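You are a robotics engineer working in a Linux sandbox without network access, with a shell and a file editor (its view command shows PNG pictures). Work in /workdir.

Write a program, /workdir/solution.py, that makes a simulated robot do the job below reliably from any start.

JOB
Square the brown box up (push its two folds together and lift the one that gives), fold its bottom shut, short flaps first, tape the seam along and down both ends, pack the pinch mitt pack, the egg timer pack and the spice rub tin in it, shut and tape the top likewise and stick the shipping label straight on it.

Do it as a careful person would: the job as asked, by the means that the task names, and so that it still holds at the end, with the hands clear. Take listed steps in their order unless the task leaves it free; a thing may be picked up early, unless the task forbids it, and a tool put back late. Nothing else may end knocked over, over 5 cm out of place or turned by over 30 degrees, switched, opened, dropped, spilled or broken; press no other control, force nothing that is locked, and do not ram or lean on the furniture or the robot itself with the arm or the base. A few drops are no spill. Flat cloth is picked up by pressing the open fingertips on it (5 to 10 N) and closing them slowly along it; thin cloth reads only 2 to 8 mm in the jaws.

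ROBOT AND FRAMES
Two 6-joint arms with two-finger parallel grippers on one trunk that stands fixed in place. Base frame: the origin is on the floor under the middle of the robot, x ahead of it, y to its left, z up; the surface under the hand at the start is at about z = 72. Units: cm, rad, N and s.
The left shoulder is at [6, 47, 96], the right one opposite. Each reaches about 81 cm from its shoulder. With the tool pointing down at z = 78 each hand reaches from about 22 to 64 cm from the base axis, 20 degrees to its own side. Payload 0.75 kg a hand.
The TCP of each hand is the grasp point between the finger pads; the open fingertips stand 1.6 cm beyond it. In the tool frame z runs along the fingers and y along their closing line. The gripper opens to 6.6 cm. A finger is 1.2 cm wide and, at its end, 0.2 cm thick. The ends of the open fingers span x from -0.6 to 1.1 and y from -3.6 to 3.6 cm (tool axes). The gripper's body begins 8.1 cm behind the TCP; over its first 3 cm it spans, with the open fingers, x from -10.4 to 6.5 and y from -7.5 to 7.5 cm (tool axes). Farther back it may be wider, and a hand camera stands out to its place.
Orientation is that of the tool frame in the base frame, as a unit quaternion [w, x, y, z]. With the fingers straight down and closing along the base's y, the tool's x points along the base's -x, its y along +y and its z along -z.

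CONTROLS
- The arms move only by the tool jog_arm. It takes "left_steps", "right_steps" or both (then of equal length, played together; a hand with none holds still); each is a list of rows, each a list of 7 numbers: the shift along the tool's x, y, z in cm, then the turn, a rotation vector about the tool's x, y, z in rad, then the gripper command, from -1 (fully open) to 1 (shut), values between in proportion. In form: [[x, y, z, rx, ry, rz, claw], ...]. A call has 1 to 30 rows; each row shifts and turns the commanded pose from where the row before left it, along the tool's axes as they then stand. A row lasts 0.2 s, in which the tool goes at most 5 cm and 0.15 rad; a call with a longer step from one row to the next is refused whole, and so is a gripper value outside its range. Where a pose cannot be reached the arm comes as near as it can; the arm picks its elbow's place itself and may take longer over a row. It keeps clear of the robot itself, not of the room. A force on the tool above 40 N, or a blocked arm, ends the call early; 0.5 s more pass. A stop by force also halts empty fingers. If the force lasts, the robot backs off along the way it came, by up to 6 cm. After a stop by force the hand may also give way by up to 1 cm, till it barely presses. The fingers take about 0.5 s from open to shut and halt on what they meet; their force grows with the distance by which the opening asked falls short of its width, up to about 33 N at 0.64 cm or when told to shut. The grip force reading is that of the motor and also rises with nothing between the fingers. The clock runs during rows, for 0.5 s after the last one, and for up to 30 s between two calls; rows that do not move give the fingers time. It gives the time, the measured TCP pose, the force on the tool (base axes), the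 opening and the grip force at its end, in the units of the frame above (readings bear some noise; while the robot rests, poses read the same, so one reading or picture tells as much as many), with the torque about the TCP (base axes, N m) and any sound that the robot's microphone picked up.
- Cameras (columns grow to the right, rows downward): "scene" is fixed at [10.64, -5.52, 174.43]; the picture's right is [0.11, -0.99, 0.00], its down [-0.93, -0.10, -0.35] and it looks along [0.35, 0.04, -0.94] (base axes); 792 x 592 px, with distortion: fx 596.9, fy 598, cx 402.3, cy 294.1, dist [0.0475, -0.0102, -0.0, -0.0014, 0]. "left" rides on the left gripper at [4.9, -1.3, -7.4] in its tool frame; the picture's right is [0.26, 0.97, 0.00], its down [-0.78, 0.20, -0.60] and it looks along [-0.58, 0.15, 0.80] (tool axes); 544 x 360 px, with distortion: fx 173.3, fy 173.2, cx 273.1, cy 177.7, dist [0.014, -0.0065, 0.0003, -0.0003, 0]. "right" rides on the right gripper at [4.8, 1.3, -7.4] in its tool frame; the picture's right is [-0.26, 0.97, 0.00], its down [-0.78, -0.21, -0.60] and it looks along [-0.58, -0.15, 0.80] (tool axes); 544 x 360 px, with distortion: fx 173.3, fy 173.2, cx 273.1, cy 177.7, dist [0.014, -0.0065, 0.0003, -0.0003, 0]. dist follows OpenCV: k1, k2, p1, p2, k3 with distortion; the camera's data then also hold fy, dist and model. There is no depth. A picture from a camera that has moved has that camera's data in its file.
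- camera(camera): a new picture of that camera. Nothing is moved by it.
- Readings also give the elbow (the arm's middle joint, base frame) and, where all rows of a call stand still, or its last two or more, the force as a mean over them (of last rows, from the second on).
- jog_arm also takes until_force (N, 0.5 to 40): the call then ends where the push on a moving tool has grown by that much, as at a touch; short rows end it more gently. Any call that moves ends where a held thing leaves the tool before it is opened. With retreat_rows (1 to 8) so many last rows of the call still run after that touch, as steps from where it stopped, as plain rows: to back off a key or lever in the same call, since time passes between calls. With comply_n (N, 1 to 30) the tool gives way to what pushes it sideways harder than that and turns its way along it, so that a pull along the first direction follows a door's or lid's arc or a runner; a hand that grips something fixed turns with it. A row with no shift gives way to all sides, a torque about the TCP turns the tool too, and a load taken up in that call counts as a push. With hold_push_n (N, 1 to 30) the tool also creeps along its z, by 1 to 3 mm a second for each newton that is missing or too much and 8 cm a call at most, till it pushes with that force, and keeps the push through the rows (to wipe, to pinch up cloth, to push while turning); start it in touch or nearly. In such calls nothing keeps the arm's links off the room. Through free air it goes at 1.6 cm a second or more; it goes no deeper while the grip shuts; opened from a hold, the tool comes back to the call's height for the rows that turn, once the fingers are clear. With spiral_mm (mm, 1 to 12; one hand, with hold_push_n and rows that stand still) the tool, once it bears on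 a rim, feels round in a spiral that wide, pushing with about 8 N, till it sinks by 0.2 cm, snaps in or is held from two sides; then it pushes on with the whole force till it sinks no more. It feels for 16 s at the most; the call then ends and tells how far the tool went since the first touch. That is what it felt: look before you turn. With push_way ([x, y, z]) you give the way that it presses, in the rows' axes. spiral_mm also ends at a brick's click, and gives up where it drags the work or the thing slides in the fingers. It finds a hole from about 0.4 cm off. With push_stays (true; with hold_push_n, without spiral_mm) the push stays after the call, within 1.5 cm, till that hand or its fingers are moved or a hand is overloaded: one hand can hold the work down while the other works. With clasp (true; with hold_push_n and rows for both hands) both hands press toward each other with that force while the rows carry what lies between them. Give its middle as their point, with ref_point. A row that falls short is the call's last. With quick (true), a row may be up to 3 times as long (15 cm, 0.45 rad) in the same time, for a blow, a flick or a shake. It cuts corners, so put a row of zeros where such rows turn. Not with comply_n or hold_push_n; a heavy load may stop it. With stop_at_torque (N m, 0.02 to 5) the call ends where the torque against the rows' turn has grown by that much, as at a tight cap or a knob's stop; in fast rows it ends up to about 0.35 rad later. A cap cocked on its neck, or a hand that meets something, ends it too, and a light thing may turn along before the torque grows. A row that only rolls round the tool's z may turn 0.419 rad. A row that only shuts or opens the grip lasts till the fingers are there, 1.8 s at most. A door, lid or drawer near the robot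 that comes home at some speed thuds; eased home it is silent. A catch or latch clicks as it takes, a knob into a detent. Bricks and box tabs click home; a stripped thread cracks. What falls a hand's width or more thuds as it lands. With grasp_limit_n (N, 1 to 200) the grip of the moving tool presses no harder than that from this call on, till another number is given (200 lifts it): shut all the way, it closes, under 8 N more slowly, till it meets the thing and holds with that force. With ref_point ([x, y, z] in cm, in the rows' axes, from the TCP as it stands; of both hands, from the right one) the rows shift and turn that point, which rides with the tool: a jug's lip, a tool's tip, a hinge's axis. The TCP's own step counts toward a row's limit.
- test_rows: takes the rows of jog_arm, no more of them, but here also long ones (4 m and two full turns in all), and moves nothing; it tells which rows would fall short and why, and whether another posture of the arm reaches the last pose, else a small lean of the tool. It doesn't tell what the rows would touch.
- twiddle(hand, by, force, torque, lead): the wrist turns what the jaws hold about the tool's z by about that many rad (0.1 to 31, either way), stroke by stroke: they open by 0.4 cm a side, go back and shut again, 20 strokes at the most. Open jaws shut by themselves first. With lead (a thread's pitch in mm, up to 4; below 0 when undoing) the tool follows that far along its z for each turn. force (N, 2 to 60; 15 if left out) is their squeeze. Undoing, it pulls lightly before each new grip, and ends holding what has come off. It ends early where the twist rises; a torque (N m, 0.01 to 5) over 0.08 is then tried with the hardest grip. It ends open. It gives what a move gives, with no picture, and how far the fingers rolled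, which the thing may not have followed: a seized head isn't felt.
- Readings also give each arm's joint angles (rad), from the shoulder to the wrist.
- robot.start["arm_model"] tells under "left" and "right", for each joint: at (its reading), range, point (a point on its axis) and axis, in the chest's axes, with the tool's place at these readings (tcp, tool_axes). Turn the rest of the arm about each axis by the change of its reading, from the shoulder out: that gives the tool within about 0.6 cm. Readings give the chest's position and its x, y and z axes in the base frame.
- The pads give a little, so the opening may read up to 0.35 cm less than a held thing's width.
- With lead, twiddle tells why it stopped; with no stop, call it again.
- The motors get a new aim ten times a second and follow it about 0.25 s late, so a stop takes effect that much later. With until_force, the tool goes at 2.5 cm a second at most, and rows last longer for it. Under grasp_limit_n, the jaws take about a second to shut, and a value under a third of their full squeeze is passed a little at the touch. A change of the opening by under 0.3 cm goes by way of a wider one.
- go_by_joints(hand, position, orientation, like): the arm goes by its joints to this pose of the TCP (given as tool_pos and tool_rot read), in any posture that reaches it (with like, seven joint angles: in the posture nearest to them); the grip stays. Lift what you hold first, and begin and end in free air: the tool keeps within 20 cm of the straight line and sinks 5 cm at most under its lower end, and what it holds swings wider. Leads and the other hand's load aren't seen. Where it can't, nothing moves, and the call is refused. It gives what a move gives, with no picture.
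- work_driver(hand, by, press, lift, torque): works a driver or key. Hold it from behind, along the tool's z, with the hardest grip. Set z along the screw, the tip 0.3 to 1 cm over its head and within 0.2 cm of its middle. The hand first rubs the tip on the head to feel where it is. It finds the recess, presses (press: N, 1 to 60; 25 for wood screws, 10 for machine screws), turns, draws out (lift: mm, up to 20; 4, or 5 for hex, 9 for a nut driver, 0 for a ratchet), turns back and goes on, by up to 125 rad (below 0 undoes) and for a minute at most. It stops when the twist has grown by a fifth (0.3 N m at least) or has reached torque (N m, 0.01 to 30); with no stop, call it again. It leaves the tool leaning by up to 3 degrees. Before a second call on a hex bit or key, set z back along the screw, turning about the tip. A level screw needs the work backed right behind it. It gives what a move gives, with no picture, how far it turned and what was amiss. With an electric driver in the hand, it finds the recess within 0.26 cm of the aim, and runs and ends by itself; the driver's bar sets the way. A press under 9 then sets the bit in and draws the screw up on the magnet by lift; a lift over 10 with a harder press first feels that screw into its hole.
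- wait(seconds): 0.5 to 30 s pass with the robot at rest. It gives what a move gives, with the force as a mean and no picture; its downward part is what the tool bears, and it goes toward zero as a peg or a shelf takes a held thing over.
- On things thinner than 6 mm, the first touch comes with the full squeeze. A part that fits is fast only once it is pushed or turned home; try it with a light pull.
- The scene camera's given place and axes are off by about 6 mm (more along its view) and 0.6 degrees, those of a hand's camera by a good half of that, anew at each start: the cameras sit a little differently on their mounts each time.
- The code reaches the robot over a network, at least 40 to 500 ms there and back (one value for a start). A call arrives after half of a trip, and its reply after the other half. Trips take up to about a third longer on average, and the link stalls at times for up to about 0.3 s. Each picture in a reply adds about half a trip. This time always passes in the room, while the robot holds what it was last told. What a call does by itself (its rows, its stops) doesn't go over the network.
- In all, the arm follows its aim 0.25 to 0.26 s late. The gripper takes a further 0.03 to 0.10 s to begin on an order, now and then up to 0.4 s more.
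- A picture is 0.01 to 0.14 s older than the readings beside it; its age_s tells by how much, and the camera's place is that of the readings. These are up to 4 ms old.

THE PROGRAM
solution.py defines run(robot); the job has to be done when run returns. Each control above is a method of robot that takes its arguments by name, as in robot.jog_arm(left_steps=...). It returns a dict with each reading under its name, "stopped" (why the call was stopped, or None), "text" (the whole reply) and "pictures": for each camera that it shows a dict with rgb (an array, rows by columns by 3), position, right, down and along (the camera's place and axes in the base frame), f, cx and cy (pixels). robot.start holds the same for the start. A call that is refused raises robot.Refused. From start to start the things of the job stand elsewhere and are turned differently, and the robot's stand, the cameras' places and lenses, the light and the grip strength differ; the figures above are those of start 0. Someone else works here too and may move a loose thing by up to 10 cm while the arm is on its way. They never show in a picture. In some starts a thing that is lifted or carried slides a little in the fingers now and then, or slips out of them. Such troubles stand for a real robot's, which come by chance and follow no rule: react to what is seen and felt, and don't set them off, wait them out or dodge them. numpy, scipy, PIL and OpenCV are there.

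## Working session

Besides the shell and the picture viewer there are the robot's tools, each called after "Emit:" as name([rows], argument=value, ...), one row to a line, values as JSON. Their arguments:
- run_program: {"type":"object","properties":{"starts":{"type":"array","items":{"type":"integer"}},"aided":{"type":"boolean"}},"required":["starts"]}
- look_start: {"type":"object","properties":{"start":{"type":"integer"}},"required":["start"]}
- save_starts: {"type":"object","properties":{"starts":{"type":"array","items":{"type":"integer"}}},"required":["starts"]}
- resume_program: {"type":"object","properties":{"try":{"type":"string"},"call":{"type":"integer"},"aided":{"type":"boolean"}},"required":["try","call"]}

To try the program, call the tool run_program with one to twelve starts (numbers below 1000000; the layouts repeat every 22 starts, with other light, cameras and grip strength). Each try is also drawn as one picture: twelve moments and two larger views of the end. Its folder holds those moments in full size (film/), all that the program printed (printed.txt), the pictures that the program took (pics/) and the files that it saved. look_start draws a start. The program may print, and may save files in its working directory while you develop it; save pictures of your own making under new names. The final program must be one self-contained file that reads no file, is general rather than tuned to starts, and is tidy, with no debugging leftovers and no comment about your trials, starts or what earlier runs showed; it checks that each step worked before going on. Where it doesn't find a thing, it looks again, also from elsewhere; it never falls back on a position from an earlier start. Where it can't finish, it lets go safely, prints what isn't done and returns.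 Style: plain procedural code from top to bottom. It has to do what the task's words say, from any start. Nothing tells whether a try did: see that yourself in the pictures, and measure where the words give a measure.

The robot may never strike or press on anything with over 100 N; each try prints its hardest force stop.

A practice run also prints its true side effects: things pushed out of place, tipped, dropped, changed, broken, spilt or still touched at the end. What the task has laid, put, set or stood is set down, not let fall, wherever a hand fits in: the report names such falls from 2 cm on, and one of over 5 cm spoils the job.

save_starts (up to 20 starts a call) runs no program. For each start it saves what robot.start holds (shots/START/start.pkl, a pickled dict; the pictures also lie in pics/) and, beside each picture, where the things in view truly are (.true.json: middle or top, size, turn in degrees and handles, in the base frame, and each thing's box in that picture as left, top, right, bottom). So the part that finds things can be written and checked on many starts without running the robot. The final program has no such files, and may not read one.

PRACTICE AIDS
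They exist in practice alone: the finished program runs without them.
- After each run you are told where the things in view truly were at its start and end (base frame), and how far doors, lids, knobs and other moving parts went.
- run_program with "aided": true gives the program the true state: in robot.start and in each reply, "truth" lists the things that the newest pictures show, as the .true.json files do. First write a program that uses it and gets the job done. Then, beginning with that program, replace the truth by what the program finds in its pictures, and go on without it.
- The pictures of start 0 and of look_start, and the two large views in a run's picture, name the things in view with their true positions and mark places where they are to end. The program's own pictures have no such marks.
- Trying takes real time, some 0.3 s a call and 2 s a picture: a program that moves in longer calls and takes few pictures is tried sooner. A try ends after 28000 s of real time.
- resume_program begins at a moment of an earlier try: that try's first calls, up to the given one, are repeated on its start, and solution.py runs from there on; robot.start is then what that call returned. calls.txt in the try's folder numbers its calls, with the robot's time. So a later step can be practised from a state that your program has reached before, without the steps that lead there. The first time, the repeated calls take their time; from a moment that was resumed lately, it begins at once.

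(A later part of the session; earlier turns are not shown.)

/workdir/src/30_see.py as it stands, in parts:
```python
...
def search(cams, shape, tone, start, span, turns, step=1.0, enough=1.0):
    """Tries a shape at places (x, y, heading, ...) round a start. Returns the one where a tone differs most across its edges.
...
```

```bash
cd /workdir && cat src/90_run.py && cat dev/L dev/R && ls -d runs/092* | head -20 && ls runs/092_start100 | grep -v '^[0-9]' | head -40
```

```text
# ---------------------------------------------------------------- the job

STEPS = (('find the flat box', measure_arms),
         ('find the other things', find_everything),
         ('square the box up', open_box),
         ('stand the box upside down', stand_upside_down),
         ('fold the short bottom flaps', fold_short_flaps),
         ('fold the long bottom flaps', fold_long_flaps),
         ('tape the bottom', tape_seam),
         ('turn the box on its end', stand_on_end),
         ('stand the box upright', stand_upright),
         ('make room for packing', make_room_to_pack),
         ('pack the spice rub tin', lambda: pack('spice rub tin')),
         ('pack the egg timer pack', lambda: pack('egg timer pack')),
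         ('pack the pinch mitt pack', lambda: pack('pinch mitt pack')),
         ('fold the short top flaps', fold_short_flaps),
         ('fold the long top flaps', fold_long_flaps),
         ('tape the top', tape_seam),
         ('peel the label off', take_label),
         ('stick the label on', stick_label))


def succeeds(action):
    """Runs an action and tells whether it went through; prints what was amiss."""
    try:
        action()
    except Exception as trouble:
        print('Trouble:', trouble)
        note('TROUBLE', H['n'], type(trouble).__name__, trouble, [(f.name, f.lineno) for f in traceback.extract_tb(sys.exc_info()[2])[2:]])
        return False
    return True


def draw_back(hand):
    """Opens a hand that carries nothing, and takes it back and up from what it touches."""
    take_stock(hand)
    if hand in S['put back'] and gap(hand) < 0.5:
        forget_load(hand)
    if hand not in S['held']:
        set_grip(hand, min(6.6, gap(hand) + 1.5))
    p, R = aim(hand)
    back = p - R[:, 2] * 3 * (hand not in S['held']) + UP * 2
    for goal in (back + UP * 10, back + UP * 5, back):
        if follow(hand, straight({hand: (p, R)}, {hand: [(goal, R)]}, 1.5, 0.1)[hand], S['aim'][hand]):
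            return move(**{hand: [(back, R), (goal, R)]}, step=1.5)


def back_off():
    """Gets both hands clear and puts back what they hold."""
    for hand in HANDS:
        succeeds(lambda: draw_back(hand))
    for hand in sorted(HANDS, key=lambda hand: hand in S['put back']):
        for _ in range(2):
            succeeds(S['put back'].get(hand, lambda: None))
        succeeds(lambda: park(hand))


def let_go(hand):
    """Lowers what a hand still holds until it rests on something, and lets go of it."""
    touch(hand, UP * (TABLE + 1 - tip(hand)[2]), 5)
    forget_load(hand)
    set_grip(hand, 6.6)
    draw_back(hand)
    park(hand)


def run(robot):
    begin(robot)
    for number, (what, step) in enumerate(STEPS):
        for S['goes'] in range(4):
            if succeeds(step):
                break
            back_off()
        else:
            for hand in list(S['held']):
                succeeds(lambda: let_go(hand))
            print('Not done:', '; '.join(what for what, _ in STEPS[number:]))
            return
    for hand in HANDS:
        succeeds(lambda: park(hand))
    print('The box is packed, taped and labelled.')
#!/bin/bash
# L run start from to : log lines of steps from..to
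awk -v a=$3 -v b=$4 '/^=== /{s=$2} s>=a && s<=b' /workdir/runs/$1_start$2/log.txt | sed -E 's/ (bbf|btf|fbf|ftf|lbf|ltf|rbf|rtf|rw|bw):-?[0-9]+//g; s/ +/ /g; s/\[ /[/g; s/\. /  /g; s/\.\]/]/g; s/ +/ /g' | grep -v CHECKPOINT | cut -c1-${5:-200}
#!/bin/bash
# R run : one-line summary per start + troubles
for d in /workdir/runs/$1_start*; do echo "$(basename $d): $(grep -h '^END' $d/log.txt) | $(tail -1 $d/printed.txt | cut -c1-60) | rips $(grep -h stretch $d/log.txt | awk '{printf "%s ",$NF}') | $(grep -h 'saw .* label' $d/log.txt | tail -1 | sed -E 's/.*\] \[/[/; s/ +/ /g')"
awk '/^=== /{s=$2} /^TROUBLE/{print "     step",s,$0}' $d/log.txt | sed -E "s/, [0-9]+\)/)/g; s/[(')]//g" | cut -c1-${2:-200}; done
runs/092_start100
runs/092_start101
runs/092_start102
runs/092_start103
runs/092_start105
runs/092_start106
runs/092_start108
runs/092_start109
runs/092_start90
runs/092_start91
runs/092_start92
runs/092_start93
calls.txt
cp_0.pkl
cp_1.pkl
cp_10.pkl
cp_11.pkl
cp_12.pkl
cp_13.pkl
cp_14.pkl
cp_15.pkl
cp_16.pkl
cp_17.pkl
cp_18.pkl
cp_2.pkl
cp_3.pkl
cp_4.pkl
cp_5.pkl
cp_6.pkl
cp_7.pkl
cp_8.pkl
cp_9.pkl
film
film.png
log.txt
pics
printed.txt
solution.py
```

```bash
cd /workdir && grep -n "stretch near end" -B6 -A6 runs/092_start100/log.txt | cut -c1-220 | tail -40; grep -n "   tape" runs/092_start*/log.txt | cut -c1-200 | head -60
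```

```text
133-[14.4 -1.5 50. ] [263] roller a 14.28 z -1.44 y 0.16 F [1. 1. 4.] T 0.31 1.33 [0.   0.07]
134-   call 264 ['heard: rip']
135-[13.6 -1.5 50.  -6.2] [264] roller a 13.45 z -1.22 y 0.31 F [-12.  -7.  -4.] T 1.36 1.35 [0.   0.07]
136-     missing -0.5
137-   call 265 ['heard: rip']
138-[13.6 -5.5 50.  -6.2 -1. ] [265] roller a 13.45 z -5.55 y 0.12 F [-4.  2.  5.] T 1.20 1.36 [0.   0.07]
139:     stretch near end
140-   call 266 ['heard: snap']
141-[13.6 -5.5 34.  -3. ] [266] roller a 13.80 z -5.42 y 0.50 F [ -6.   1. -14.] T 0.88 1.36 [0.   0.07]
142-[18.  5. 20.] [267] roller a 17.89 z 4.72 y 0.12 F [  2.   2. -13.] T 0.28 1.32 [0.   0.07]
143-# taped [269] t601 bbf:90 bw:90 fbf:90 ftf:1 lbf:90 ltf:0 lw:90 rbf:90 rtf:0 rw:90 | ([40.4, -22.6, 85.1], 2.0, 90)
144-taped [269] l tip [39.06  1.27 96.12] lag [-0.03  0.12  0.01] [-0. -0. -0.] F [ 10. -12.  -2.] gap 2.96
145-taped [269] r tip [ 18.19  -8.05 115.75] lag [ 0.11  0.2  -0.24] [-0. -0. -0.] F [  1.   2. -12.] gap 1.32
--
343-[14.4 -1.5 50. ] [655] roller a 14.33 z -1.38 y 0.11 F [2. 2. 3.] T 0.36 1.27 [0.  0.1]
344-   call 656 ['heard: rip']
345-[13.6 -1.5 50.  -6.2] [656] roller a 13.69 z -1.19 y 0.43 F [-13.  -6.   3.] T 1.40 1.34 [0.  0.1]
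346-     missing -0.6
347-   call 657 ['heard: rip, snap, rip']
348-[13.6 -5.5 50.  -6.2 -1. ] [657] roller a 13.64 z -5.45 y -0.05 F [-9. -5.  6.] T 1.38 1.34 [0.  0.1]
349:     stretch near end
350-   call 658 ['heard: snap']
351-[13.6 -5.5 34.  -3. ] [658] roller a 13.99 z -5.27 y 0.41 F [-8. -1. -8.] T 0.92 1.35 [0.  0.1]
352-[18.  5. 20.] [659] roller a 17.82 z 5.02 y -0.06 F [ 3.  2. -9.] T 0.25 1.27 [0.  0.1]
353-# taped [661] t1438 btf:90 bw:90 fbf:90 ftf:90 ltf:90 lw:90 rtf:90 rw:90 | ([41.7, -22.6, 77.2], -178.0, 90)
354-taped [661] l tip [39.98  1.   88.16] lag [-0.01 -0.02  0.06] [ 0. -0. -0.] F [ 10. -11.  -6.] gap 3.0
355-taped [661] r tip [ 19.65  -7.95 107.57] lag [ 0.13  0.02 -0.03] [-0. -0. -0.] F [ 2.  2. -8.] gap 1.27
runs/092_start100/log.txt:151:   tape 287 [-0.05 -0.07 -0.01] 79 75 74 70 70 70 72 | 26 38 48 57 65 69 71 75 79 82 81 95 |
runs/092_start100/log.txt:361:   tape 679 [-0.11 -0.06 -0.  ] 61 62 61 61 60 57 54 | 26 36 45 56 62 62 58 52 40 27 14 39 |
runs/092_start100/log.txt:362:   tape 681 [-0.04 -0.09  0.  ] 0 0 0 0 0 0 0 | 72 67 61 45 26 12 23 27 23 23 29 26 |
runs/092_start101/log.txt:152:   tape 285 [-0.08  0.02 -0.01] 77 76 73 72 72 76 78 | 16 16 21 30 34 42 46 51 56 58 56 67 |
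runs/092_start101/log.txt:346:   tape 638 [-0.21 -0.06 -0.01] 65 61 62 65 63 60 59 | 14 11 12 18 17 16 13 13 13 25 38 47 |
runs/092_start101/log.txt:347:   tape 640 [-0.11 -0.09 -0.  ] 0 0 0 0 0 0 0 | 74 70 65 53 37 19 12 12 10 12 12 14 |
runs/092_start101/log.txt:348:   tape 642 [-0.16 -0.07 -0.01] 47 42 39 38 35 31 26 | 72 69 68 0 0 0 0 0 0 0 0 0 |
runs/092_start101/log.txt:349:   tape 644 [-0.17 -0.08 -0.01] 0 0 0 0 0 0 0 | 0 0 0 78 79 77 79 82 79 77 72 0 |
runs/092_start102/log.txt:151:   tape 292 [-0.05 -0.1  -0.01] 0 0 1 2 3 2 3 | 16 13 14 15 1 1 1 1 1 3 2 36 |
runs/092_start102/log.txt:152:   tape 294 [-0.01 -0.08  0.  ] 0 0 0 0 0 0 0 | 73 70 62 52 1 1 0 1 1 2 2 22 |
runs/092_start102/log.txt:153:   tape 296 [ 0.04 -0.05 -0.01] 3 2 3 2 3 1 3 | 73 70 67 0 0 0 0 0 0 0 0 0 |
runs/092_start102/log.txt:154:   tape 298 [ 0.01  0.04 -0.01] 0 0 0 0 0 0 0 | 0 0 0 82 1 1 0 1 0 1 2 0 |
runs/092_start102/log.txt:158:   tape 313 [-0.11 -0.09 -0.01] 1 1 1 2 1 3 2 | 16 13 14 16 1 0 1 1 1 3 2 35 |
runs/092_start102/log.txt:159:   tape 315 [-0.07 -0.1   0.  ] 0 0 0 0 0 0 0 | 72 70 61 52 1 1 0 1 1 1 1 22 |
runs/092_start102/log.txt:160:   tape 317 [ 0.01 -0.03 -0.01] 4 4 4 3 4 3 4 | 73 70 68 0 0 0 0 0 0 0 0 0 |
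runs/092_start102/log.txt:161:   tape 319 [-0.02  0.02 -0.01] 0 0 0 0 0 0 0 | 0 0 0 81 2 1 0 1 1 1 2 0 |
runs/092_start102/log.txt:218:   tape 401 [-0.03 -0.08 -0.01] 71 64 64 59 56 55 52 | 16 14 13 17 21 24 27 28 27 26 23 24 |
runs/092_start102/log.txt:219:   tape 403 [-0.02 -0.06  0.  ] 0 0 0 0 0 0 0 | 72 68 58 50 31 14 11 13 12 16 17 20 |
runs/092_start102/log.txt:405:   tape 746 [-0.09 -0.07 -0.  ] 44 44 43 43 44 44 43 | 17 14 14 15 15 18 23 31 43 56 61 47 |
runs/092_start102/log.txt:406:   tape 748 [ 0.04 -0.11  0.  ] 0 0 0 0 0 0 0 | 73 68 60 44 27 13 12 11 14 15 15 24 |
runs/092_start103/log.txt:153:   tape 294 [-0.07 -0.02 -0.  ] 76 74 73 71 73 72 72 | 19 20 28 36 43 49 52 57 60 62 59 55 |
runs/092_start103/log.txt:355:   tape 677 [-0.17  0.02  0.  ] 50 49 48 47 47 22 32 | 12 13 19 24 24 23 22 17 12 27 48 47 |
runs/092_start103/log.txt:356:   tape 679 [0.01 0.04 0.  ] 0 0 0 0 0 0 0 | 72 69 60 46 30 12 13 13 11 12 12 13 |
runs/092_start103/log.txt:357:   tape 681 [-0.06 -0.02  0.  ] 32 31 28 28 29 18 17 | 73 69 66 0 0 0 0 0 0 0 0 0 |
runs/092_start103/log.txt:358:   tape 683 [-0.01  0.01  0.02] 0 0 0 0 0 0 0 | 0 0 0 0 81 79 79 81 77 76 74 0 |
runs/092_start103/log.txt:430:   tape 791 [-0.21  0.05 -0.  ] 35 33 36 36 40 22 28 | 12 14 19 23 24 23 17 14 18 32 47 49 |
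runs/092_start103/log.txt:431:   tape 793 [-0.04  0.05  0.  ] 0 0 0 0 0 0 0 | 73 68 60 45 26 11 12 12 11 12 12 15 |
runs/092_start103/log.txt:432:   tape 795 [-0.08  0.01  0.  ] 27 24 23 23 25 20 17 | 73 68 66 61 0 0 0 0 0 0 0 0 |
runs/092_start103/log.txt:433:   tape 797 [-0.04  0.05  0.01] 0 0 0 0 0 0 0 | 0 0 0 0 82 78 79 80 78 75 75 0 |
runs/092_start105/log.txt:160:   tape 306 [-0.02 -0.02 -0.  ] 84 78 76 74 74 75 78 | 28 39 50 61 69 76 80 86 90 92 92 93 |
runs/092_start105/log.txt:355:   tape 667 [-0.14 -0.06 -0.01] 63 64 65 64 60 56 53 | 12 19 27 38 44 43 41 37 28 18 14 40 |
runs/092_start105/log.txt:356:   tape 669 [ 0.03 -0.09 -0.  ] 0 0 0 0 0 0 0 | 73 72 66 51 35 14 14 18 16 14 16 17 |
runs/092_start105/log.txt:357:   tape 671 [-0.12 -0.11 -0.  ] 46 42 37 36 31 25 23 | 71 69 67 0 0 0 0 0 0 0 0 0 |
runs/092_start105/log.txt:358:   tape 673 [-0.01 -0.09 -0.  ] 0 0 0 0 0 0 0 | 0 0 0 78 81 81 77 80 80 77 75 0 |
runs/092_start108/log.txt:176:   tape 341 [ 0.08  0.01 -0.01] 62 50 47 46 45 41 38 | 34 31 30 28 26 27 28 30 33 35 39 34 |
runs/092_start108/log.txt:381:   tape 726 [-0.04 -0.   -0.01] 19 19 21 26 30 32 37 | 38 38 39 39 41 46 48 50 53 54 56 35 |
runs/092_start109/log.txt:156:   tape 289 [-0.04  0.05 -0.  ] 86 82 81 80 79 80 79 | 18 15 14 14 14 15 14 16 17 18 16 17 |
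runs/092_start109/log.txt:157:   tape 291 [-0.09  0.02  0.  ] 0 0 0 0 0 0 0 | 72 70 63 57 44 29 18 13 13 15 20 24 |
runs/092_start109/log.txt:158:   tape 293 [-0.07  0.03 -0.  ] 73 71 70 69 68 68 68 | 73 70 67 0 0 0 0 0 0 0 0 0 |
runs/092_start109/log.txt:159:   tape 295 [-0.13  0.05 -0.  ] 0 0 0 0 0 0 0 | 0 0 0 0 77 78 79 76 78 75 75 0 |
runs/092_start109/log.txt:343:   tape 633 [-0.09 -0.01  0.  ] 67 67 68 67 64 61 58 | 17 13 12 12 13 12 13 15 20 23 29 31 |
runs/092_start109/log.txt:344:   tape 635 [ 0.03 -0.01  0.  ] 0 0 0 0 0 0 0 | 73 69 64 51 37 20 12 11 13 15 16 25 |
runs/092_start109/log.txt:345:   tape 637 [-0.03 -0.04 -0.  ] 50 45 44 43 40 35 31 | 75 71 71 0 0 0 0 0 0 0 0 0 |
runs/092_start109/log.txt:346:   tape 639 [-0.04  0.    0.  ] 0 0 0 0 0 0 0 | 0 0 0 80 81 80 79 80 79 79 76 0 |
runs/092_start90/log.txt:144:   tape 269 [ 0.03 -0.11 -0.01] 70 62 60 60 54 51 47 | 23 30 44 57 68 76 83 88 91 92 89 90 |
runs/092_start90/log.txt:365:   tape 675 [-0.08 -0.14 -0.01] 38 38 37 39 44 25 27 | 19 29 41 52 56 56 53 42 20 24 62 41 |
runs/092_start90/log.txt:366:   tape 677 [-0.01 -0.09 -0.  ] 0 0 0 0 0 0 0 | 74 69 62 43 20 15 23 22 16 21 31 32 |
runs/092_start90/log.txt:367:   tape 679 [-0.05 -0.09 -0.  ] 28 28 27 30 32 23 20 | 74 69 65 0 0 0 0 0 0 0 0 0 |
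runs/092_start91/log.txt:155:   tape 289 [-0.14 -0.13 -0.  ] 88 83 80 76 73 71 72 | 23 26 37 47 55 62 68 75 82 87 87 80 |
runs/092_start91/log.txt:347:   tape 642 [-0.23 -0.07 -0.  ] 66 64 61 63 60 56 56 | 21 30 38 51 59 66 67 68 62 56 49 41 |
runs/092_start92/log.txt:152:   tape 289 [-0.06  0.11 -0.  ] 79 79 75 73 73 75 76 | 40 50 62 74 82 86 87 88 88 88 85 86 |
runs/092_start92/log.txt:353:   tape 670 [-0.14  0.04 -0.  ] 65 63 66 67 68 64 62 | 34 46 60 74 81 80 76 71 58 40 13 36 |
runs/092_start92/log.txt:354:   tape 672 [0.02 0.08 0.  ] 0 0 0 0 0 0 0 | 73 69 62 48 28 12 27 34 35 36 44 48 |
runs/092_start93/log.txt:151:   tape 285 [-0.12 -0.   -0.01] 82 81 79 77 77 79 80 | 33 42 54 69 81 89 93 96 99 100 97 99 |
runs/092_start93/log.txt:355:   tape 668 [-0.26 -0.02 -0.01] 70 66 67 65 63 60 59 | 26 38 50 63 74 79 79 74 68 57 39 29 |
```

```bash
cd /workdir && cat dev/mont.py; cat dev/near.py; ls runs/092_start100/*679* runs/092_start90/*675* runs/092_start103/*677* runs/092_start105/*667*
```

```text
import cv2,sys,numpy as np
# usage: mont.py cols scale files...
cols=int(sys.argv[1]); sc=float(sys.argv[2])
import glob,os
if os.path.exists('/workdir/view/v.png'): os.remove('/workdir/view/v.png')
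fs=[g+('@'+a.split('@')[1] if '@' in a else '') for a in sys.argv[3:] for g in sorted(glob.glob(a.split('@')[0]))]
ims=[]
for f in fs:
    crop=None
    if '@' in f: f,c=f.split('@'); crop=list(map(int,c.split(',')))
    im=cv2.imread(f)
    if crop: im=im[crop[1]:crop[3],crop[0]:crop[2]]
    im=cv2.resize(im,None,fx=sc,fy=sc,interpolation=cv2.INTER_CUBIC if sc>1 else cv2.INTER_AREA)
    cv2.putText(im,f.split('/')[-1][:-4],(3,12),0,0.45,(0,255,255),1); ims.append(im)
H=max(i.shape[0] for i in ims);W=max(i.shape[1] for i in ims)
rows=(len(ims)+cols-1)//cols
o=np.zeros((rows*H,cols*W,3),np.uint8)
for k,i in enumerate(ims): o[k//cols*H:k//cols*H+i.shape[0],k%cols*W:k%cols*W+i.shape[1]]=i
cv2.imwrite('/workdir/view/v.png',o)
import re,glob,sys,pickle,numpy as np
def nums(s): return np.array([float(x) for x in re.findall(r'-?\d+\.?\d*',s)])
for d in sorted(f for r in sys.argv[1:] for f in glob.glob('runs/%s_start*/log.txt'%r)):
    t=open(d).read()
    for blk in re.split(r'(?m)^=== ',t):
        if 'stretch seam' not in blk or '# taped' not in blk: continue
        head=blk.split('\n')[0].split()
        err=nums(re.search(r'gun slip .*ERR (.*)',blk)[1]); 
        n=int(re.search(r'# taped \[(\d+)\]',blk)[1])
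        pic,T,rd,e,S=pickle.load(open(d[:-7]+'%04d_scene.pkl'%n,'rb'))
        b=S['box']; al=np.array([np.cos(b[2]),np.sin(b[2])]); ac=np.array([-al[1],al[0]])
        w=T.get('brown box')
        if not w or len(err)<3: continue
        yaw=np.radians((w['yaw']+90)%180-90); c=np.array(w['centre'][:2]); a2=np.array([np.cos(yaw),np.sin(yaw)]); c2=np.array([-a2[1],a2[0]])
        c=c+c2*8.2*np.sign((b[:2]-c)@c2)
        for nm in ('left wall','right wall'):
            x=T.get('brown box '+nm)
            if x and (np.array(x['centre'][:2])-b[:2])@al<0: near=np.array(x['centre'][:2]); break
        else: near=c-a2*12.2
        lat=(near-b[:2])@ac; slid=12.2+(near-b[:2])@al
        far=blk.split('stretch far')[0].split('press left')[-1]
        fo=[]
        for l in far.split('\n'):
            m=re.search(r'^\[-13.6.*roller a (\S+) z (\S+) y (\S+) F \[(.*?)\] T (\S+) (\S+)',l)
            if m: fo.append('z%.1f y%.1f'%(float(m[2]),float(m[3])+err[2]))
            elif 'heard' in l: fo.append(''.join(x[0].upper() for x in re.findall('rip|snap',l)))
        part=blk.split('stretch seam')[1].split('# taped')[0]
        out=[]
        for l in part.split('\n')[1:]:
            m=re.search(r'^\[13.6\s+(\S+)\s+(\S+).*roller a (\S+) z (\S+) y (\S+) F \[(.*?)\] T (\S+) (\S+)',l)
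            if m and not m[2].startswith('34'): out.append('z%.1f y%.1f'%(float(m[4]),float(m[5])+err[2]-lat))
            elif 'heard' in l: out.append(''.join(x[0].upper() for x in re.findall('rip|snap',l)))
        print(d.split('/')[1].replace('_start',':'),head[0],'FAR',' '.join(fo),'| NEAR',' '.join(out),'| lat %.1f slid %.1f turn %.1f'%(lat,slid,np.degrees(yaw-b[2])),'eu %.1f'%err[0])
runs/092_start100/0679_right.pkl
runs/092_start100/0679_right.png
runs/092_start103/0677_right.pkl
runs/092_start103/0677_right.png
runs/092_start105/0667_right.pkl
runs/092_start105/0667_right.png
runs/092_start90/0675_right.pkl
runs/092_start90/0675_right.png
```

```bash
cd /workdir && python3 dev/mont.py 2 2.2 runs/092_start100/0679_right.png@130,60,420,300 runs/092_start103/0677_right.png@130,60,420,300 runs/092_start105/0667_right.png@130,60,420,300 runs/092_start90/0675_right.png@130,60,420,300
```

```text
(no output)
```

View /workdir/view/v.png

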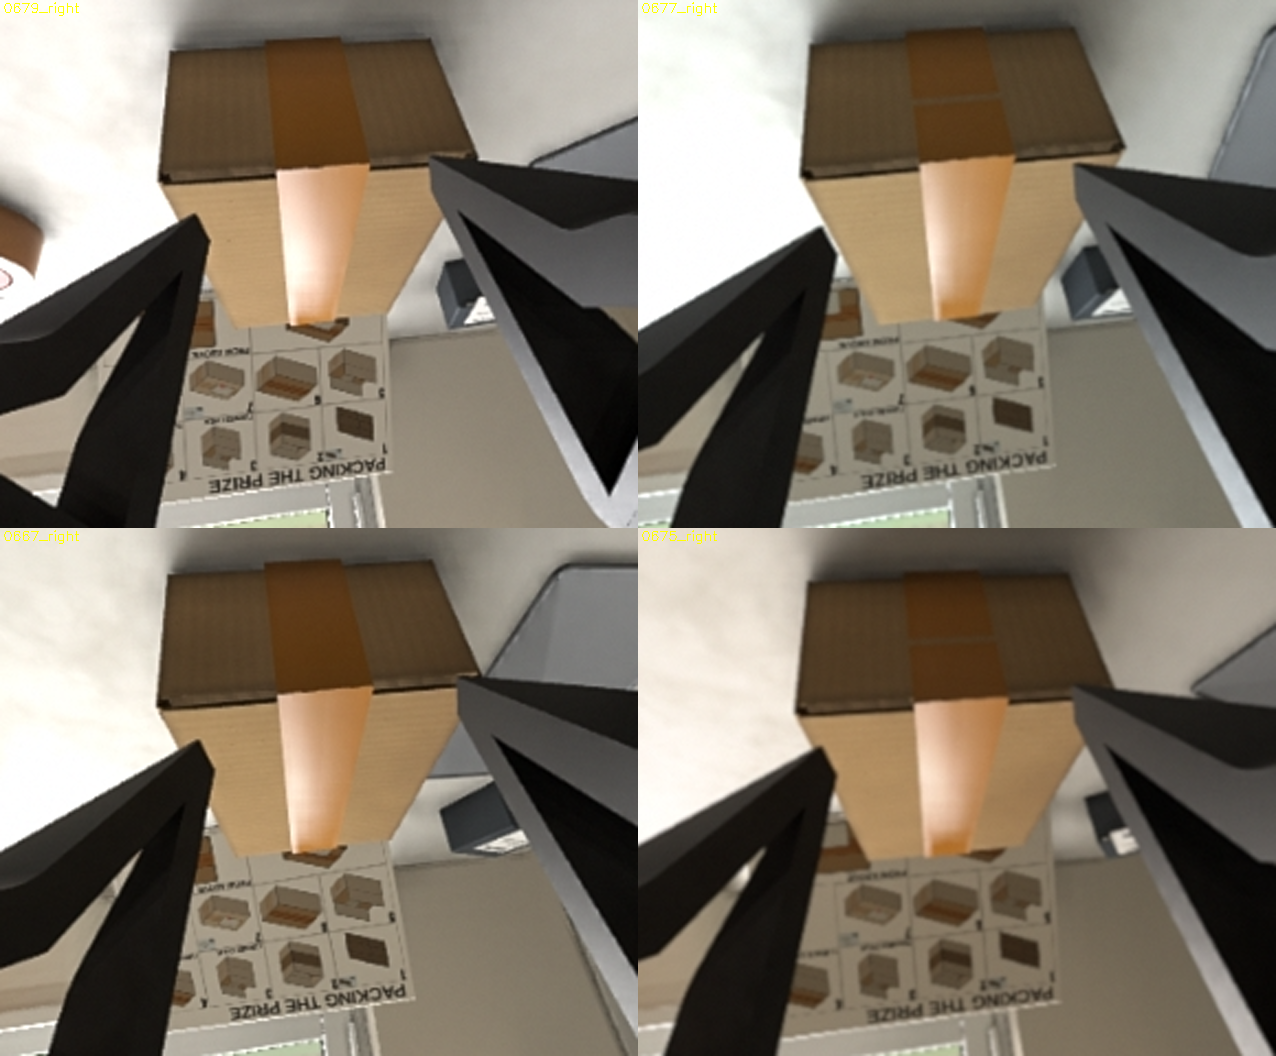

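```bash
cd /workdir && cat > dev/t95.py <<'E'
import re,glob,sys
for d in sorted(f for r in sys.argv[1:] for f in glob.glob('runs/%s_start*/log.txt'%r)):
    t=open(d).read()
    for blk in re.split(r'(?m)^=== ',t):
        if 'stretch seam' not in blk or '# taped' not in blk: continue
        head=blk.split('\n')[0].split()
        if head[0]!='15': continue
        part=blk.split('stretch seam')[1].split('# taped')[0]
        out=[]
        for l in part.split('\n')[1:]:
            m=re.search(r'^\[13.6\s+(\S+)\s+(\S+).*roller a (\S+) z (\S+) y (\S+) F \[(.*?)\] T (\S+) (\S+)',l)
            if m: out.append('[z%.1f T%.1f]'%(float(m[4]),float(m[7])))
            elif 'heard' in l: out.append(''.join(x[0].upper() for x in re.findall('rip|snap',l)))
        m=re.search(r'   tape \d+ \[.*?\] (.*?)\|',blk.split('# taped')[1])
        print(d.split('/')[1].replace('_start',':'),' '.join(out),'|',m and m[1])
E
python3 dev/t95.py 089 090 091 092
```

```text
092:100 R [z-1.2 T1.4] RSR [z-5.5 T1.4] S [z-5.3 T0.9] | 61 62 61 61 60 57 54 
092:101 R [z-1.3 T1.2] RSR [z-5.6 T1.2] S [z-5.7 T0.7] | 65 61 62 65 63 60 59 
092:102 R [z-1.1 T1.1] RSR [z-5.5 T1.1] S [z-5.4 T0.6] | 44 44 43 43 44 44 43 
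092:105 R [z-1.1 T1.4] RSR [z-5.4 T1.3] S [z-5.1 T0.8] | 63 64 65 64 60 56 53 
092:108 R [z-0.5 T1.0] [z-0.7 T1.2] RSR [z-5.1 T1.1] S [z-5.2 T0.8] | 19 19 21 26 30 32 37 
092:109 R [z-1.6 T1.2] RSR [z-5.9 T1.2] S [z-5.9 T0.7] | 67 67 68 67 64 61 58 
092:90 R [z-1.1 T0.9] [z-1.4 T1.1] R [z-5.7 T1.0] S [z-5.6 T0.6] | 38 38 37 39 44 25 27 
092:91 R [z-0.9 T1.1] RSR [z-5.2 T1.1] S [z-5.0 T0.6] | 66 64 61 63 60 56 56 
092:92 R [z-1.3 T1.2] RSR [z-5.6 T1.2] S [z-5.7 T0.7] | 65 63 66 67 68 64 62 
092:93 R [z-1.5 T1.3] RSR [z-5.7 T1.2] S [z-5.8 T0.8] | 70 66 67 65 63 60 59 
```

```bash
cd /workdir && cat dev/mk.sh && ls dev/*.py | tr '\n' ' ' && cat dev/harness.py 2>/dev/null | head -120; cat src/20_move.py
```

```text
#!/bin/bash
# mk.sh first last patience [checkpoint.pkl] [experiment.py]
cd /workdir; cat src/*.py dev/harness.py $5 > solution.py
echo "FIRST, LAST, PATIENCE = $1, $2, $3" >> solution.py
if [ -n "$4" ]; then echo "RESUME = '/workdir/$4'" >> solution.py; python3 -c "import pickle; print('call', pickle.load(open('$4','rb'))[0])"; else echo "RESUME = None" >> solution.py; fi
python3 -m py_compile solution.py
dev/base0.py dev/base1.py dev/build.py dev/drags.py dev/dry.py dev/e1.py dev/e10.py dev/e11.py dev/e12.py dev/e13.py dev/e14.py dev/e15.py dev/e16.py dev/e17.py dev/e18.py dev/e19.py dev/e2.py dev/e20.py dev/e21.py dev/e22.py dev/e23.py dev/e24.py dev/e25.py dev/e26.py dev/e27.py dev/e28.py dev/e29.py dev/e3.py dev/e30.py dev/e31.py dev/e32.py dev/e33.py dev/e34.py dev/e35.py dev/e36.py dev/e37.py dev/e38.py dev/e39.py dev/e4.py dev/e40.py dev/e41.py dev/e42.py dev/e43.py dev/e5.py dev/e6.py dev/e60.py dev/e61.py dev/e7.py dev/e8.py dev/e9.py dev/ed.py dev/far.py dev/fix.py dev/gunlib.py dev/harness.py dev/kin.py dev/lay.py dev/load.py dev/mont.py dev/near.py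 dev/plot.py dev/t10.py dev/t11.py dev/t12.py dev/t13.py dev/t14.py dev/t15.py dev/t16.py dev/t17.py dev/t18.py dev/t19.py dev/t2.py dev/t20.py dev/t21.py dev/t22.py dev/t23.py dev/t24.py dev/t25.py dev/t26.py dev/t27.py dev/t28.py dev/t29.py dev/t3.py dev/t30.py dev/t31.py dev/t32.py dev/t33.py dev/t34.py dev/t35.py dev/t36.py dev/t37.py dev/t38.py dev/t39.py dev/t4.py dev/t40.py dev/t41.py dev/t42.py dev/t5.py dev/t50.py dev/t51.py dev/t52.py dev/t53.py dev/t6.py dev/t60.py dev/t61.py dev/t62.py dev/t63.py dev/t64.py dev/t65.py dev/t66.py dev/t7.py dev/t70.py dev/t71.py dev/t72.py dev/t73.py dev/t74.py dev/t75.py dev/t76.py dev/t77.py dev/t8.py dev/t9.py dev/t90.py dev/t91.py dev/t92.py dev/t93.py dev/t95.py dev/t_kin.py dev/tab.py dev/tapehead.py dev/vis0.py dev/x.py 

# ======== development harness ========
import pickle, sys, traceback, time
np.set_printoptions(precision=2, suppress=True, linewidth=170)
LOG = open('log.txt', 'w'); H = dict(n=0, pic=0, truth={}, all={}, t0=time.process_time())
def note(*a, **k): print(*a, file=LOG, **k); LOG.flush()
def bare(): return {k: v for k, v in S.items() if k not in ('robot', 'reading', 'pictures', 'put back')}
def force(hand):
    return V(*S['reading'].get(hand + '_mean force', S['reading'][hand + '_ft_force']))
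def on_plane(cam, pixels, point, normal=UP):
    d = rays(cam, pixels)
    return cam['position'] + d * ((point - cam['position']) @ normal / (d @ normal))[:, None]
def rays(cam, pixels):
    K = np.array([[cam['f'], 0, cam['cx']], [0, cam['fy'], cam['cy']], [0, 0, 1.0]])
    flat = cv2.undistortPoints(np.asarray(pixels, float).reshape(-1, 1, 2), K, V(*cam['dist'])).reshape(-1, 2)
    return flat[:, :1] * cam['right'] + flat[:, 1:] * cam['down'] + cam['along']
class Proxy:
    def __init__(s, r): s.r = r; s.start = r.start; s.Refused = r.Refused
    def __getattr__(s, k):
        def f(**a):
            r = getattr(s.r, k)(**a); H['n'] += 1
            if r.get('truth'): H['truth'] = {t['name']: t for t in r['truth']}
            if k == 'camera':
                H['pic'] = H['n']; H['last'] = r['pictures'][a['camera']]; H['all'].update({n: dict(t, call=H['n']) for n, t in H['truth'].items()})
                pic = dict(H['last'], rgb=cv2.imencode('.png', H['last']['rgb'])[1]) if 0 else {x: y for x, y in H['last'].items() if x != 'rgb'}
                pickle.dump((pic, H['truth'], {x: y for x, y in S['reading'].items() if x not in ('pictures', 'text', 'truth')}, S['error'], bare()), open('%04d_%s.pkl' % (H['n'], a['camera']), 'wb'))
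                cv2.imwrite('%04d_%s.png' % (H['n'], a['camera']), H['last']['rgb'][:, :, ::-1])
            else:
                x = [l for l in r['text'].split('\n') if not l.startswith(('clock', 'left_', 'right_', 'chest', 'left joints', 'right joints', 'truth', 'stops so'))]
                if x: note('   call', H['n'], [l[:200] for l in x])
            return r
        return f
def show(tag='', hands=HANDS):
    for h in hands:
        p, R = pose(h); a = aim(h)
        note('%s [%d] %s tip' % (tag, H['n'], h[0]), tip(h), 'lag', p - a[0], np.round(np.degrees(rotvec(R @ a[1].T))), 'F', np.round(force(h)), 'gap', gap(h))
def tight(hand, slack, G):
    x = {k: V(*v).round(1).tolist() for k, v in G.items() if min(v) < 0.8}
    if x or slack < -0.5: note('   tight', hand, round(slack, 1), x, traceback.extract_stack()[-3].name)
def hinges(T): return ' '.join('%s:%.0f' % (''.join(w[0] for w in n.split()[2:]), t['now']) for n, t in sorted(T.items()) if 'now' in t)
def state(tag, *cams):
    T = {}
    for c in cams or ('scene',):
        S['robot'].camera(camera=c); T.update(H['truth'])
    b = T.get('brown box'); note('# %s [%d] t%.0f' % (tag, H['n'], S['reading']['clock']), hinges(T), '|', b and (b['centre'], b['yaw'], b['tilt']))
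    H['T'] = T
    return T
def th(tag): state(tag); show(tag)
TRUE_NAMES = {'tray': 'prize tray', 'gun': 'red tape gun', 'label': 'shipping label', 'leaflet': 'box leaflet', 'flat': 'brown box'}
def true_place(name, T, place):
    if name == 'box':
        g = lambda n: V(*T['brown box' + n]['centre']) if 'brown box' + n in T else None
        l, r, b, f = g(' left wall'), g(' right wall'), g(' back wall'), g('')
        ends, sides = l is not None and r is not None, b is not None and f is not None
        if ends and abs(l[2] - r[2]) < 9: c, d = (l + r) / 2, r - l; a = np.arctan2(d[1], d[0])
        elif sides: c, d = (b + f) / 2, b - f; a = np.arctan2(d[1], d[0]) + np.pi / 2
        else: return None
        return V(c[0], c[1], place[2] + wrap(2 * (a - place[2])) / 2)
    t = T.get(TRUE_NAMES.get(name, name))
    if t: return V(*t['centre'][:2], place[2] + wrap(4 * (np.radians(t['yaw']) - place[2])) / 4)
def told(name, place, *scores):
    T = {n: t for n, t in H['all'].items() if t['call'] > H['n'] - 7}; true = true_place(name, T, place)
    deg = lambda p: np.r_[p[:2], np.degrees(p[2])]
    note('   saw [%d]' % H['n'], name, deg(place), np.degrees(place[3:]).round() if name == 'box' else '', 'ERR', true is not None and deg(place[:3] - true), V(*scores), hinges(T) if name == 'box' else '')
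def peek():
    middle, along, across = box_axes(S['box']); top = RIMS[S['stance']]
    for hand, sign in (('right', 1), ('left', -1)):
        def way(o):
            out, lat, ang, lean = o
            x = rz(np.radians(ang)) @ along * sign
            z = leaning(-x, lean)
            return [(middle + along * sign * out + across * lat + UP * (top + 5), frame(z, np.cross(z, x)))]
        opts = [(out, lat * -SIDE[hand], ang * sign * -SIDE[hand], lean) for out in ((18, 16, 14) if sign > 0 else (13, 11)) for lat in (4, 9) for ang in (20, 45) for lean in (0, -15, 15)]
        try:
            o, q = choose(hand, way, opts, (), 6.6); travel(hand, q, 6.6); look(hand); note('   peek', hand, H['n']); park(hand)
        except Trouble as e: note('   peek failed', hand, e)
def checkpoint(name):
    pickle.dump((H['n'], bare(), sorted(S['put back'])), open('cp_%s.pkl' % name, 'wb')); note('CHECKPOINT', name, H['n'])
def logged(number, what, step):
    def f():
        if not S['goes']: checkpoint(str(number))
        note('=== %d %s go %d call %d t%.0f cpu %.0f' % (number, what, S['goes'], H['n'], S['reading']['clock'], time.process_time() - H['t0']))
        if H.get('troubles', 0) + S['goes'] > PATIENCE: raise KeyboardInterrupt('out of patience')
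        H['troubles'] = H.get('troubles', 0) + (S['goes'] > 0)
        step()
    return f
_run, _begin = run, begin
def run(robot):
    global STEPS, begin
    _begin(Proxy(robot)); begin = lambda robot: None
    STEPS = [(what, logged(i, what, step)) for i, (what, step) in enumerate(STEPS)][FIRST:LAST + 1]
    if RESUME:
        H['n'], d, back = pickle.load(open(RESUME, 'rb')); S.update(d)
        if 'right' in back: S['put back']['right'] = lay_gun
    try:
        if 'experiment' in globals(): experiment()
        _run(robot); checkpoint(str(LAST + 1))
    except BaseException:
        note(traceback.format_exc())
    note('END call %d t%.0f cpu %.0f' % (H['n'], S['reading']['clock'], time.process_time() - H['t0']))
# ---------------------------------------------------------------- motion

def begin(robot):
    S.update({'put back': {}}, robot=robot, reading=robot.start, grip={}, aim={}, sent={}, held={}, weight={}, watcher=None, heard='',
             drift={hand: np.zeros(6) for hand in HANDS}, bias={hand: np.zeros(6) for hand in HANDS},
             casts={'left': [], 'right': [], 'scene': []},
             error={'left': np.zeros(18), 'right': np.zeros(18), 'scene': np.zeros(6)},
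             room={'table': [block((60, 0, TABLE - 10), (200, 300, 20))], 'bench': [block((0, 0, 73), (39, 130, 21))],
                   'leaflet': [block((76, -20, 85), (30, 70, 28))]})
    for hand in HANDS:
        take_stock(hand)
        S['grip'][hand] = 6.6


def read_pose(hand):
    w, x, y, z = S['reading'][hand + '_tool_rot']
    return V(*S['reading'][hand + '_tool_pos']), Rotation.from_quat([x, y, z, w]).as_matrix()


def joints(hand):
    """The measured joint angles, refined by the finer reading of the tool's pose."""
    q = np.delete(S['reading'][hand + '_joint angles'], 2)
    fine = nearest_posture(hand, *read_pose(hand), q)
    return fine if fine is not None and np.abs(fine - q).max() < 0.03 else q


def pose(hand):
    return true_pose(hand, joints(hand))


def aim(hand):
    return true_pose(hand, S['aim'][hand])


def tip(hand, y=0.0):
    p, R = pose(hand)
    return p + R @ V(0.25, y, 1.6)


def gap(hand):
    return S['reading'][hand + '_finger_gap']


def between(a, b, share):
    return a[0] + (b[0] - a[0]) * share, a[1] @ rot(rotvec(a[1].T @ b[1]) * share)


def follow(hand, tools, q):
    """Joint angles along a run of tool poses, or None where the arm cannot keep to it."""
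    path = []
    for tool in tools:
        new = joints_for(hand, tool, q)
        if not allowed(new) or np.abs(new - q).max() > 0.9:
            return None
        path.append(new)
        q = new
    return path


def straight(start, ways, step, twist):
    """Rows along straight lines through each hand's waypoints; the hands pass their waypoints together."""
    rows, last = {hand: [] for hand in ways}, dict(start)
    for i in range(max(len(way) for way in ways.values())):
        goal = {hand: way[min(i, len(way) - 1)] for hand, way in ways.items()}
        n = max(max(np.linalg.norm(goal[h][0] - last[h][0]) / step,
                    np.linalg.norm(rotvec(last[h][1].T @ goal[h][1])) / twist) for h in ways)
        n = max(1, int(np.ceil(n - 1e-6)))
        for hand in ways:
            rows[hand] += [between(last[hand], goal[hand], k / n) for k in range(1, n + 1)]
        last = goal
    return rows


def give(hand, q, point, push):
    """How far the joints give way when a point (in tool axes) pushes with this force."""
    def place(q):
        p, R = forward(hand, q)
        return p + R @ point

    return V(*[(place(q + 1e-3 * e) - place(q)) @ push for e in np.eye(6)]) * 10 / STIFFNESS


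def pressing(hand, tool, point, push):
    """The pose to aim at so that the tool rests at a pose while a point of it pushes with this force."""
    q = joints_for(hand, tool, S['aim'][hand])
    if q is None:
        raise Trouble('a place is out of the %s hand\'s reach' % hand)
    return true_pose(hand, q + give(hand, q, tool[1].T @ (point - tool[0]), push))


def order_for(hand, q, drift):
    """The pose to command so that the soft joints come to rest at q, against their weight and friction."""
    def energy(q):
        elbow, wrist, p = arm_points(hand, q)[:3]
        return (0.43 * elbow[2] + 0.24 * wrist[2] + 0.26 * p[2]) / 30

    sag = V(0, 1, 0.88, 1, 1, 0) * V(*[energy(q) - energy(q + 1e-3 * e) for e in np.eye(6)]) / 1e-3
    friction = V(0.1, 0.14 + 0.62 * abs(sag[1]), 0.38, 0.15, 0.16, 0.12)
    load = give(hand, q, *S['weight'][hand]) if hand in S['weight'] else 0
    return forward(hand, q + S['bias'][hand] + load + np.radians(friction * drift - sag))


def take_stock(hand, push=np.zeros(3)):
    """Takes the hand to be aimed where it is, while its fingertips push with this force."""
    S['aim'][hand], S['bias'][hand] = joints(hand), give(hand, joints(hand), V(0, 0, 1.6), push)
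    S['sent'][hand] = order_for(hand, S['aim'][hand], S['drift'][hand])


def orders_along(hand, path):
    """The poses to command along a joint path, and the way that each joint last moved."""
    orders, last, drift = [], S['aim'][hand], S['drift'][hand]
    for q in path:
        drift = np.clip(drift + (q - last) / 0.002, -1, 1)
        orders.append((order_for(hand, q, drift), drift))
        last = q
    return orders


def play(paths, rest=1, **options):
    """Runs joint paths as rows of jog_arm. Returns why it stopped early, or None."""
    count = max(len(path) for path in paths.values()) + rest
    paths = {hand: list(path) + [path[-1]] * (count - len(path)) for hand, path in paths.items()}
    orders = {hand: orders_along(hand, path) for hand, path in paths.items()}
    plan, last = [], S['sent']
    for i in range(count):
        goal = {hand: orders[hand][i][0] for hand in paths}
        parts = straight(last, {hand: [goal[hand]] for hand in paths}, 4.95, 0.149)
        plan += [(i, dict(zip(parts, part))) for part in zip(*parts.values())]
        last = goal
    size = int(np.ceil(len(plan) / np.ceil(len(plan) / 30)))
    for first in range(0, len(plan), size):
        part, rows = plan[first:first + size], {}
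        lines = {hand: [S['sent'][hand]] + [goal[hand] for _, goal in part] for hand in paths}
        for hand, line in lines.items():
            claw = float(np.clip(1 - S['grip'][hand] / 3.3, -1, 1))
            rows[hand + '_steps'] = [[*map(float, R0.T @ (p - p0)), *map(float, rotvec(R0.T @ R)), claw]
                                     for (p0, R0), (p, R) in zip(line, line[1:])]
        S['reading'] = S['robot'].jog_arm(**rows, **options)
        S['heard'] += ''.join(line for line in S['reading']['text'].splitlines() if line.startswith('heard'))
        stopped = S['reading']['stopped']
        if 'out of reach' in S['reading']['text']:
            stopped = stopped or 'fell short'
        for hand, line in lines.items():
            if stopped:
                S['drift'][hand] = np.zeros(6)
                take_stock(hand)
            else:
                S['sent'][hand], S['drift'][hand] = line[-1], orders[hand][part[-1][0]][1]
                S['aim'][hand] = nearest_posture(hand, *forward(hand, paths[hand][part[-1][0]]), joints(hand))
        if stopped:
            return stopped
    return None


def move(left=None, right=None, step=3.0, twist=0.12, grips=None, rest=1, **options):
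    """Moves one hand or both along straight lines to a tool pose, or through a list of them."""
    S['grip'].update(grips or {})
    ways = {hand: way if isinstance(way, list) else [way]
            for hand, way in (('left', left), ('right', right)) if way is not None}
    for hand in grips or {}:
        ways.setdefault(hand, [aim(hand)])
    rows = straight({hand: aim(hand) for hand in ways}, ways, step, twist)
    paths = {hand: follow(hand, rows[hand], S['aim'][hand]) for hand in ways}
    for hand in ways:
        if paths[hand] is None:
            raise Trouble('the %s hand cannot follow its way' % hand)
    stopped = play(paths, rest, **options)
    if stopped and not options:
        raise Trouble('a move was stopped: %s' % stopped)
    return stopped


def set_grip(hand, opening, rest=3, **options):
    S['grip'][hand] = opening
    return play({hand: [S['aim'][hand]]}, rest, **options)


def joint_line(hand, start, goal):
    """Evenly spaced joint angles from start to goal, no row longer than jog_arm takes."""
    fine = [forward(hand, start + (goal - start) * k / 12) for k in range(13)]
    need = max(max(np.linalg.norm(b[0] - a[0]) / 4.2, np.linalg.norm(rotvec(a[1].T @ b[1])) / 0.135)
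               for a, b in zip(fine, fine[1:]))
    n = int(max(12 * need, np.abs(goal - start).max() / 0.2)) + 1
    return [start + (goal - start) * k / n for k in range(1, n + 1)]


def run_joints(hand, path):
    """Runs one hand's joint path; a stretch where the wrist is nearly straight is left to go_by_joints."""
    bends = np.abs([q[4] for q in path])
    straight_wrist = np.flatnonzero(bends < 0.3)
    if not len(straight_wrist):
        return play({hand: path})
    first = straight_wrist[0]
    last = min([i for i in range(first, len(path)) if bends[i] >= 0.3] + [len(path) - 1])
    stopped = play({hand: path[:first] or [S['aim'][hand]]}, rest=0)
    if stopped:
        return stopped
    (p, R), drift = orders_along(hand, path[first:last + 1])[-1]
    S['reading'] = S['robot'].go_by_joints(hand=hand, position=p.tolist(), like=np.insert(path[last], 2, 0).tolist(),
                                           orientation=np.roll(Rotation.from_matrix(R).as_quat(), 1).tolist())
    S['aim'][hand], S['sent'][hand], S['drift'][hand] = path[last], (p, R), drift
    if S['reading']['stopped']:
        take_stock(hand)
        return S['reading']['stopped']
    return run_joints(hand, path[last + 1:]) if path[last + 1:] else None


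def settle(*hands, within=0.2, tries=2):
    """Takes up what is left of the lag of hands that touch nothing."""
    goals = {hand: aim(hand) for hand in hands}
    for _ in range(tries):
        off = [hand for hand, (p, R) in goals.items()
               if np.linalg.norm(p - pose(hand)[0]) > within or np.linalg.norm(rotvec(R @ pose(hand)[1].T)) > 0.015]
        for hand in off:
            take_stock(hand)
        if not off:
            return
        move(**{hand: goals[hand] for hand in off}, step=1.5)


def bear_up(*hands, gain=0.8, reach=3.3):
    """Commands each hand farther on by what its load has held it back, up to a reach that limits the force."""
    for hand in hands:
        q = S['aim'][hand]
        bias = S['bias'][hand] + gain * (q - joints(hand))
        arm = np.linalg.norm((aim(hand)[0] - shoulder(hand))[:2])
        most = V(reach / arm, 0.0, 0.0, 0.02, 0.0, 0.02)
        S['bias'][hand] = np.clip(bias, -most, most)


def relax(*hands):
    for hand in hands:
        S['bias'][hand] = np.zeros(6)


def forget_load(hand):
    for record in ('held', 'weight', 'put back'):
        S[record].pop(hand, None)


def check_grip(hand, what, least, most):
    if not least < gap(hand) < most:
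        raise Trouble('the %s is not properly in the %s hand' % (what, hand))


def touch(hand, by, newtons=6.0, step=0.4):
    """Shifts a hand slowly until it meets something. Tells whether it did."""
    return move(**{hand: shifted(aim(hand), by)}, step=step, until_force=newtons) is not None
```

```bash
cd /workdir && cat > solution.py <<'E'
import numpy as np
from scipy.spatial.transform import Rotation
def run(robot):
    r=robot.start
    z0=r['right_tool_pos'][2]
    for i in range(20):
        w,x,y,z=r['right_tool_rot']; R=Rotation.from_quat([x,y,z,w]).as_matrix()
        d=R.T@np.array([0,0,-0.3])
        r=robot.jog_arm(right_steps=[[*map(float,d),0,0,0,1]])
        print(i, round(r['right_tool_pos'][2]-z0-1.19,2), np.round(r['right_wrist_torque'],2), [l for l in r['text'].split('\n') if l.startswith('heard')])
E
cat runs/092_start100/calls.txt | sed -n 655,660p | cut -c1-150
```

```text
655 1424.5 s jog_arm
656 1426.7 s jog_arm
657 1429.4 s jog_arm
658 1432.2 s jog_arm
659 1436.1 s jog_arm
660 1438.3 s jog_arm
```

Emit:
resume_program(try="092_start100", call=656, aided=true)

```text
start 100: the program ran to its end; ended at 1442 s after 20 calls; force stops 1, the hardest at 40 N; side effects: pinch mitt pack was let fall 2 cm into its place; picture: runs/094_start100/film.png
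truly, at the start (base frame, cm): brown box middle [47.3, -7.3, 72.2], turned -91.0 degrees; pinch mitt pack middle [34.5, 31.2, 74.4], turned -147.0 degrees; brown box inside top [42.9, -7.2, 80.3], turned -91.0 degrees; egg timer pack middle [39.9, 24.0, 74.2], turned -144.0 degrees; spice rub tin middle [45.3, 16.5, 74.4], turned -144.0 degrees; shipping label middle [63.6, 13.2, 79.5], turned -77.0 degrees; prize tray middle [39.9, 24.0, 72.4], turned -144.0 degrees; brown box left bottom flap middle [38.6, -3.1, 72.8], turned to 0.0 degrees (shut 90.0, open 0.0); brown box front bottom flap middle [38.2, -7.1, 72.2], turned to 0.0 degrees (shut 90.0, open 0.0); brown box back bottom flap middle [38.0, -23.1, 73.1], turned to 0.0 degrees (shut 90.0, open 0.0); brown box left wall middle [47.4, -3.2, 72.8], turned to 2.0 degrees (shut 90.0, open 0.0); label feeder middle [66.1, 13.8, 75.7], turned -77.0 degrees; brown box right bottom flap middle [38.3, -27.1, 72.5], turned to -0.0 degrees (shut 90.0, open 0.0); brown box back wall middle [47.1, -23.2, 73.1], turned to 178.0 degrees (shut 90.0, open 0.0); brown box right wall middle [47.1, -27.3, 72.5], turned to 2.0 degrees (shut 90.0, open 0.0); brown box left top flap middle [56.1, -3.4, 72.8], turned to 0.0 degrees (shut 90.0, open 0.0)
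truly, at the end (base frame, cm): brown box middle [42.9, -18.6, 77.2], turned 161.0 degrees; pinch mitt pack middle [45.8, -10.9, 77.6], turned -110.0 degrees; brown box inside top [45.5, -10.8, 72.8], turned 161.0 degrees; egg timer pack middle [40.2, 24.2, 74.2], turned -142.0 degrees; spice rub tin middle [47.8, -6.2, 74.4], turned -15.0 degrees; shipping label middle [63.6, 13.2, 79.5], turned -77.0 degrees; brown box back top flap middle [47.9, -3.2, 86.4], turned to 2.8 degrees (shut 90.0, open 0.0); brown box front top flap middle [42.9, -18.7, 86.4], turned to -1.5 degrees (shut 90.0, open 0.0); red tape gun middle [44.1, -15.8, 80.4], turned 160.0 degrees; brown box right wall middle [33.9, -6.9, 77.2], turned to 89.5 degrees (shut 90.0, open 0.0); brown box back wall middle [48.0, -3.0, 77.2], turned to 90.5 degrees (shut 90.0, open 0.0); brown box left top flap middle [53.2, -13.4, 81.5], turned to 95.8 degrees (shut 90.0, open 0.0); brown box back bottom flap middle [46.7, -6.9, 72.2], turned to 90.0 degrees (shut 90.0, open 0.0); brown box front bottom flap middle [44.2, -14.7, 72.2], turned to 90.0 degrees (shut 90.0, open 0.0); brown box left wall middle [57.0, -14.7, 77.2], turned to 89.5 degrees (shut 90.0, open 0.0); brown box left bottom flap middle [53.1, -13.4, 72.5], turned to 89.7 degrees (shut 90.0, open 0.0)
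truly, parts that move: brown box left bottom flap turns from 90 (shut) to 0 (open) degrees: 0 at the start, 0 to 137 on the way, 89.7 at the end; brown box front bottom flap turns from 90 (shut) to 0 (open) degrees: 0 at the start, 0 to 90.3 on the way, 90 at the end; brown box back bottom flap turns from 90 (shut) to 0 (open) degrees: 0 at the start, -8.5 to 90.3 on the way, 90 at the end; brown box left wall turns from 90 (shut) to 0 (open) degrees: 2 at the start, 2 to 135 on the way, 89.5 at the end; brown box right bottom flap turns from 90 (shut) to 0 (open) degrees: -0 at the start, -0 to 135.5 on the way, 89.7 at the end; brown box back wall turns from 90 (shut) to 0 (open) degrees: 178 at the start, 45 to 178 on the way, 90.5 at the end; brown box right wall turns from 90 (shut) to 0 (open) degrees: 2 at the start, 2 to 135 on the way, 89.5 at the end; brown box left top flap turns from 90 (shut) to 0 (open) degrees: 0 at the start, 0 to 136.4 on the way, 95.8 at the end
0 -1.39 [-0.26 -0.05  0.05] []
1 -1.64 [-0.29  0.02  0.06] []
2 -1.94 [-0.28  0.01  0.07] []
3 -2.27 [-0.3   0.02  0.08] []
4 -2.57 [-0.3   0.01  0.09] []
5 -2.93 [-0.25  0.02  0.06] []
6 -3.09 [-0.25  0.02  0.04] []
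7 -3.47 [-0.26  0.    0.03] []
8 -3.76 [-0.29  0.04  0.08] []
9 -4.06 [-0.26  0.04 -0.1 ] []
10 -4.37 [-0.23  0.01  0.05] []
11 -4.64 [-0.28  0.01  0.1 ] []
12 -4.93 [-0.28  0.03 -0.13] []
13 -5.28 [-0.27  0.03  0.04] []
14 -5.53 [-0.25  0.04  0.09] []
15 -5.88 [-0.25  0.05  0.08] []
16 -6.15 [-0.31  0.03  0.09] []
17 -6.43 [-0.28  0.03  0.07] []
18 -6.6 [-0.26  0.01  0.08] []
19 -6.59 [-0.3   0.01  0.06] []
```

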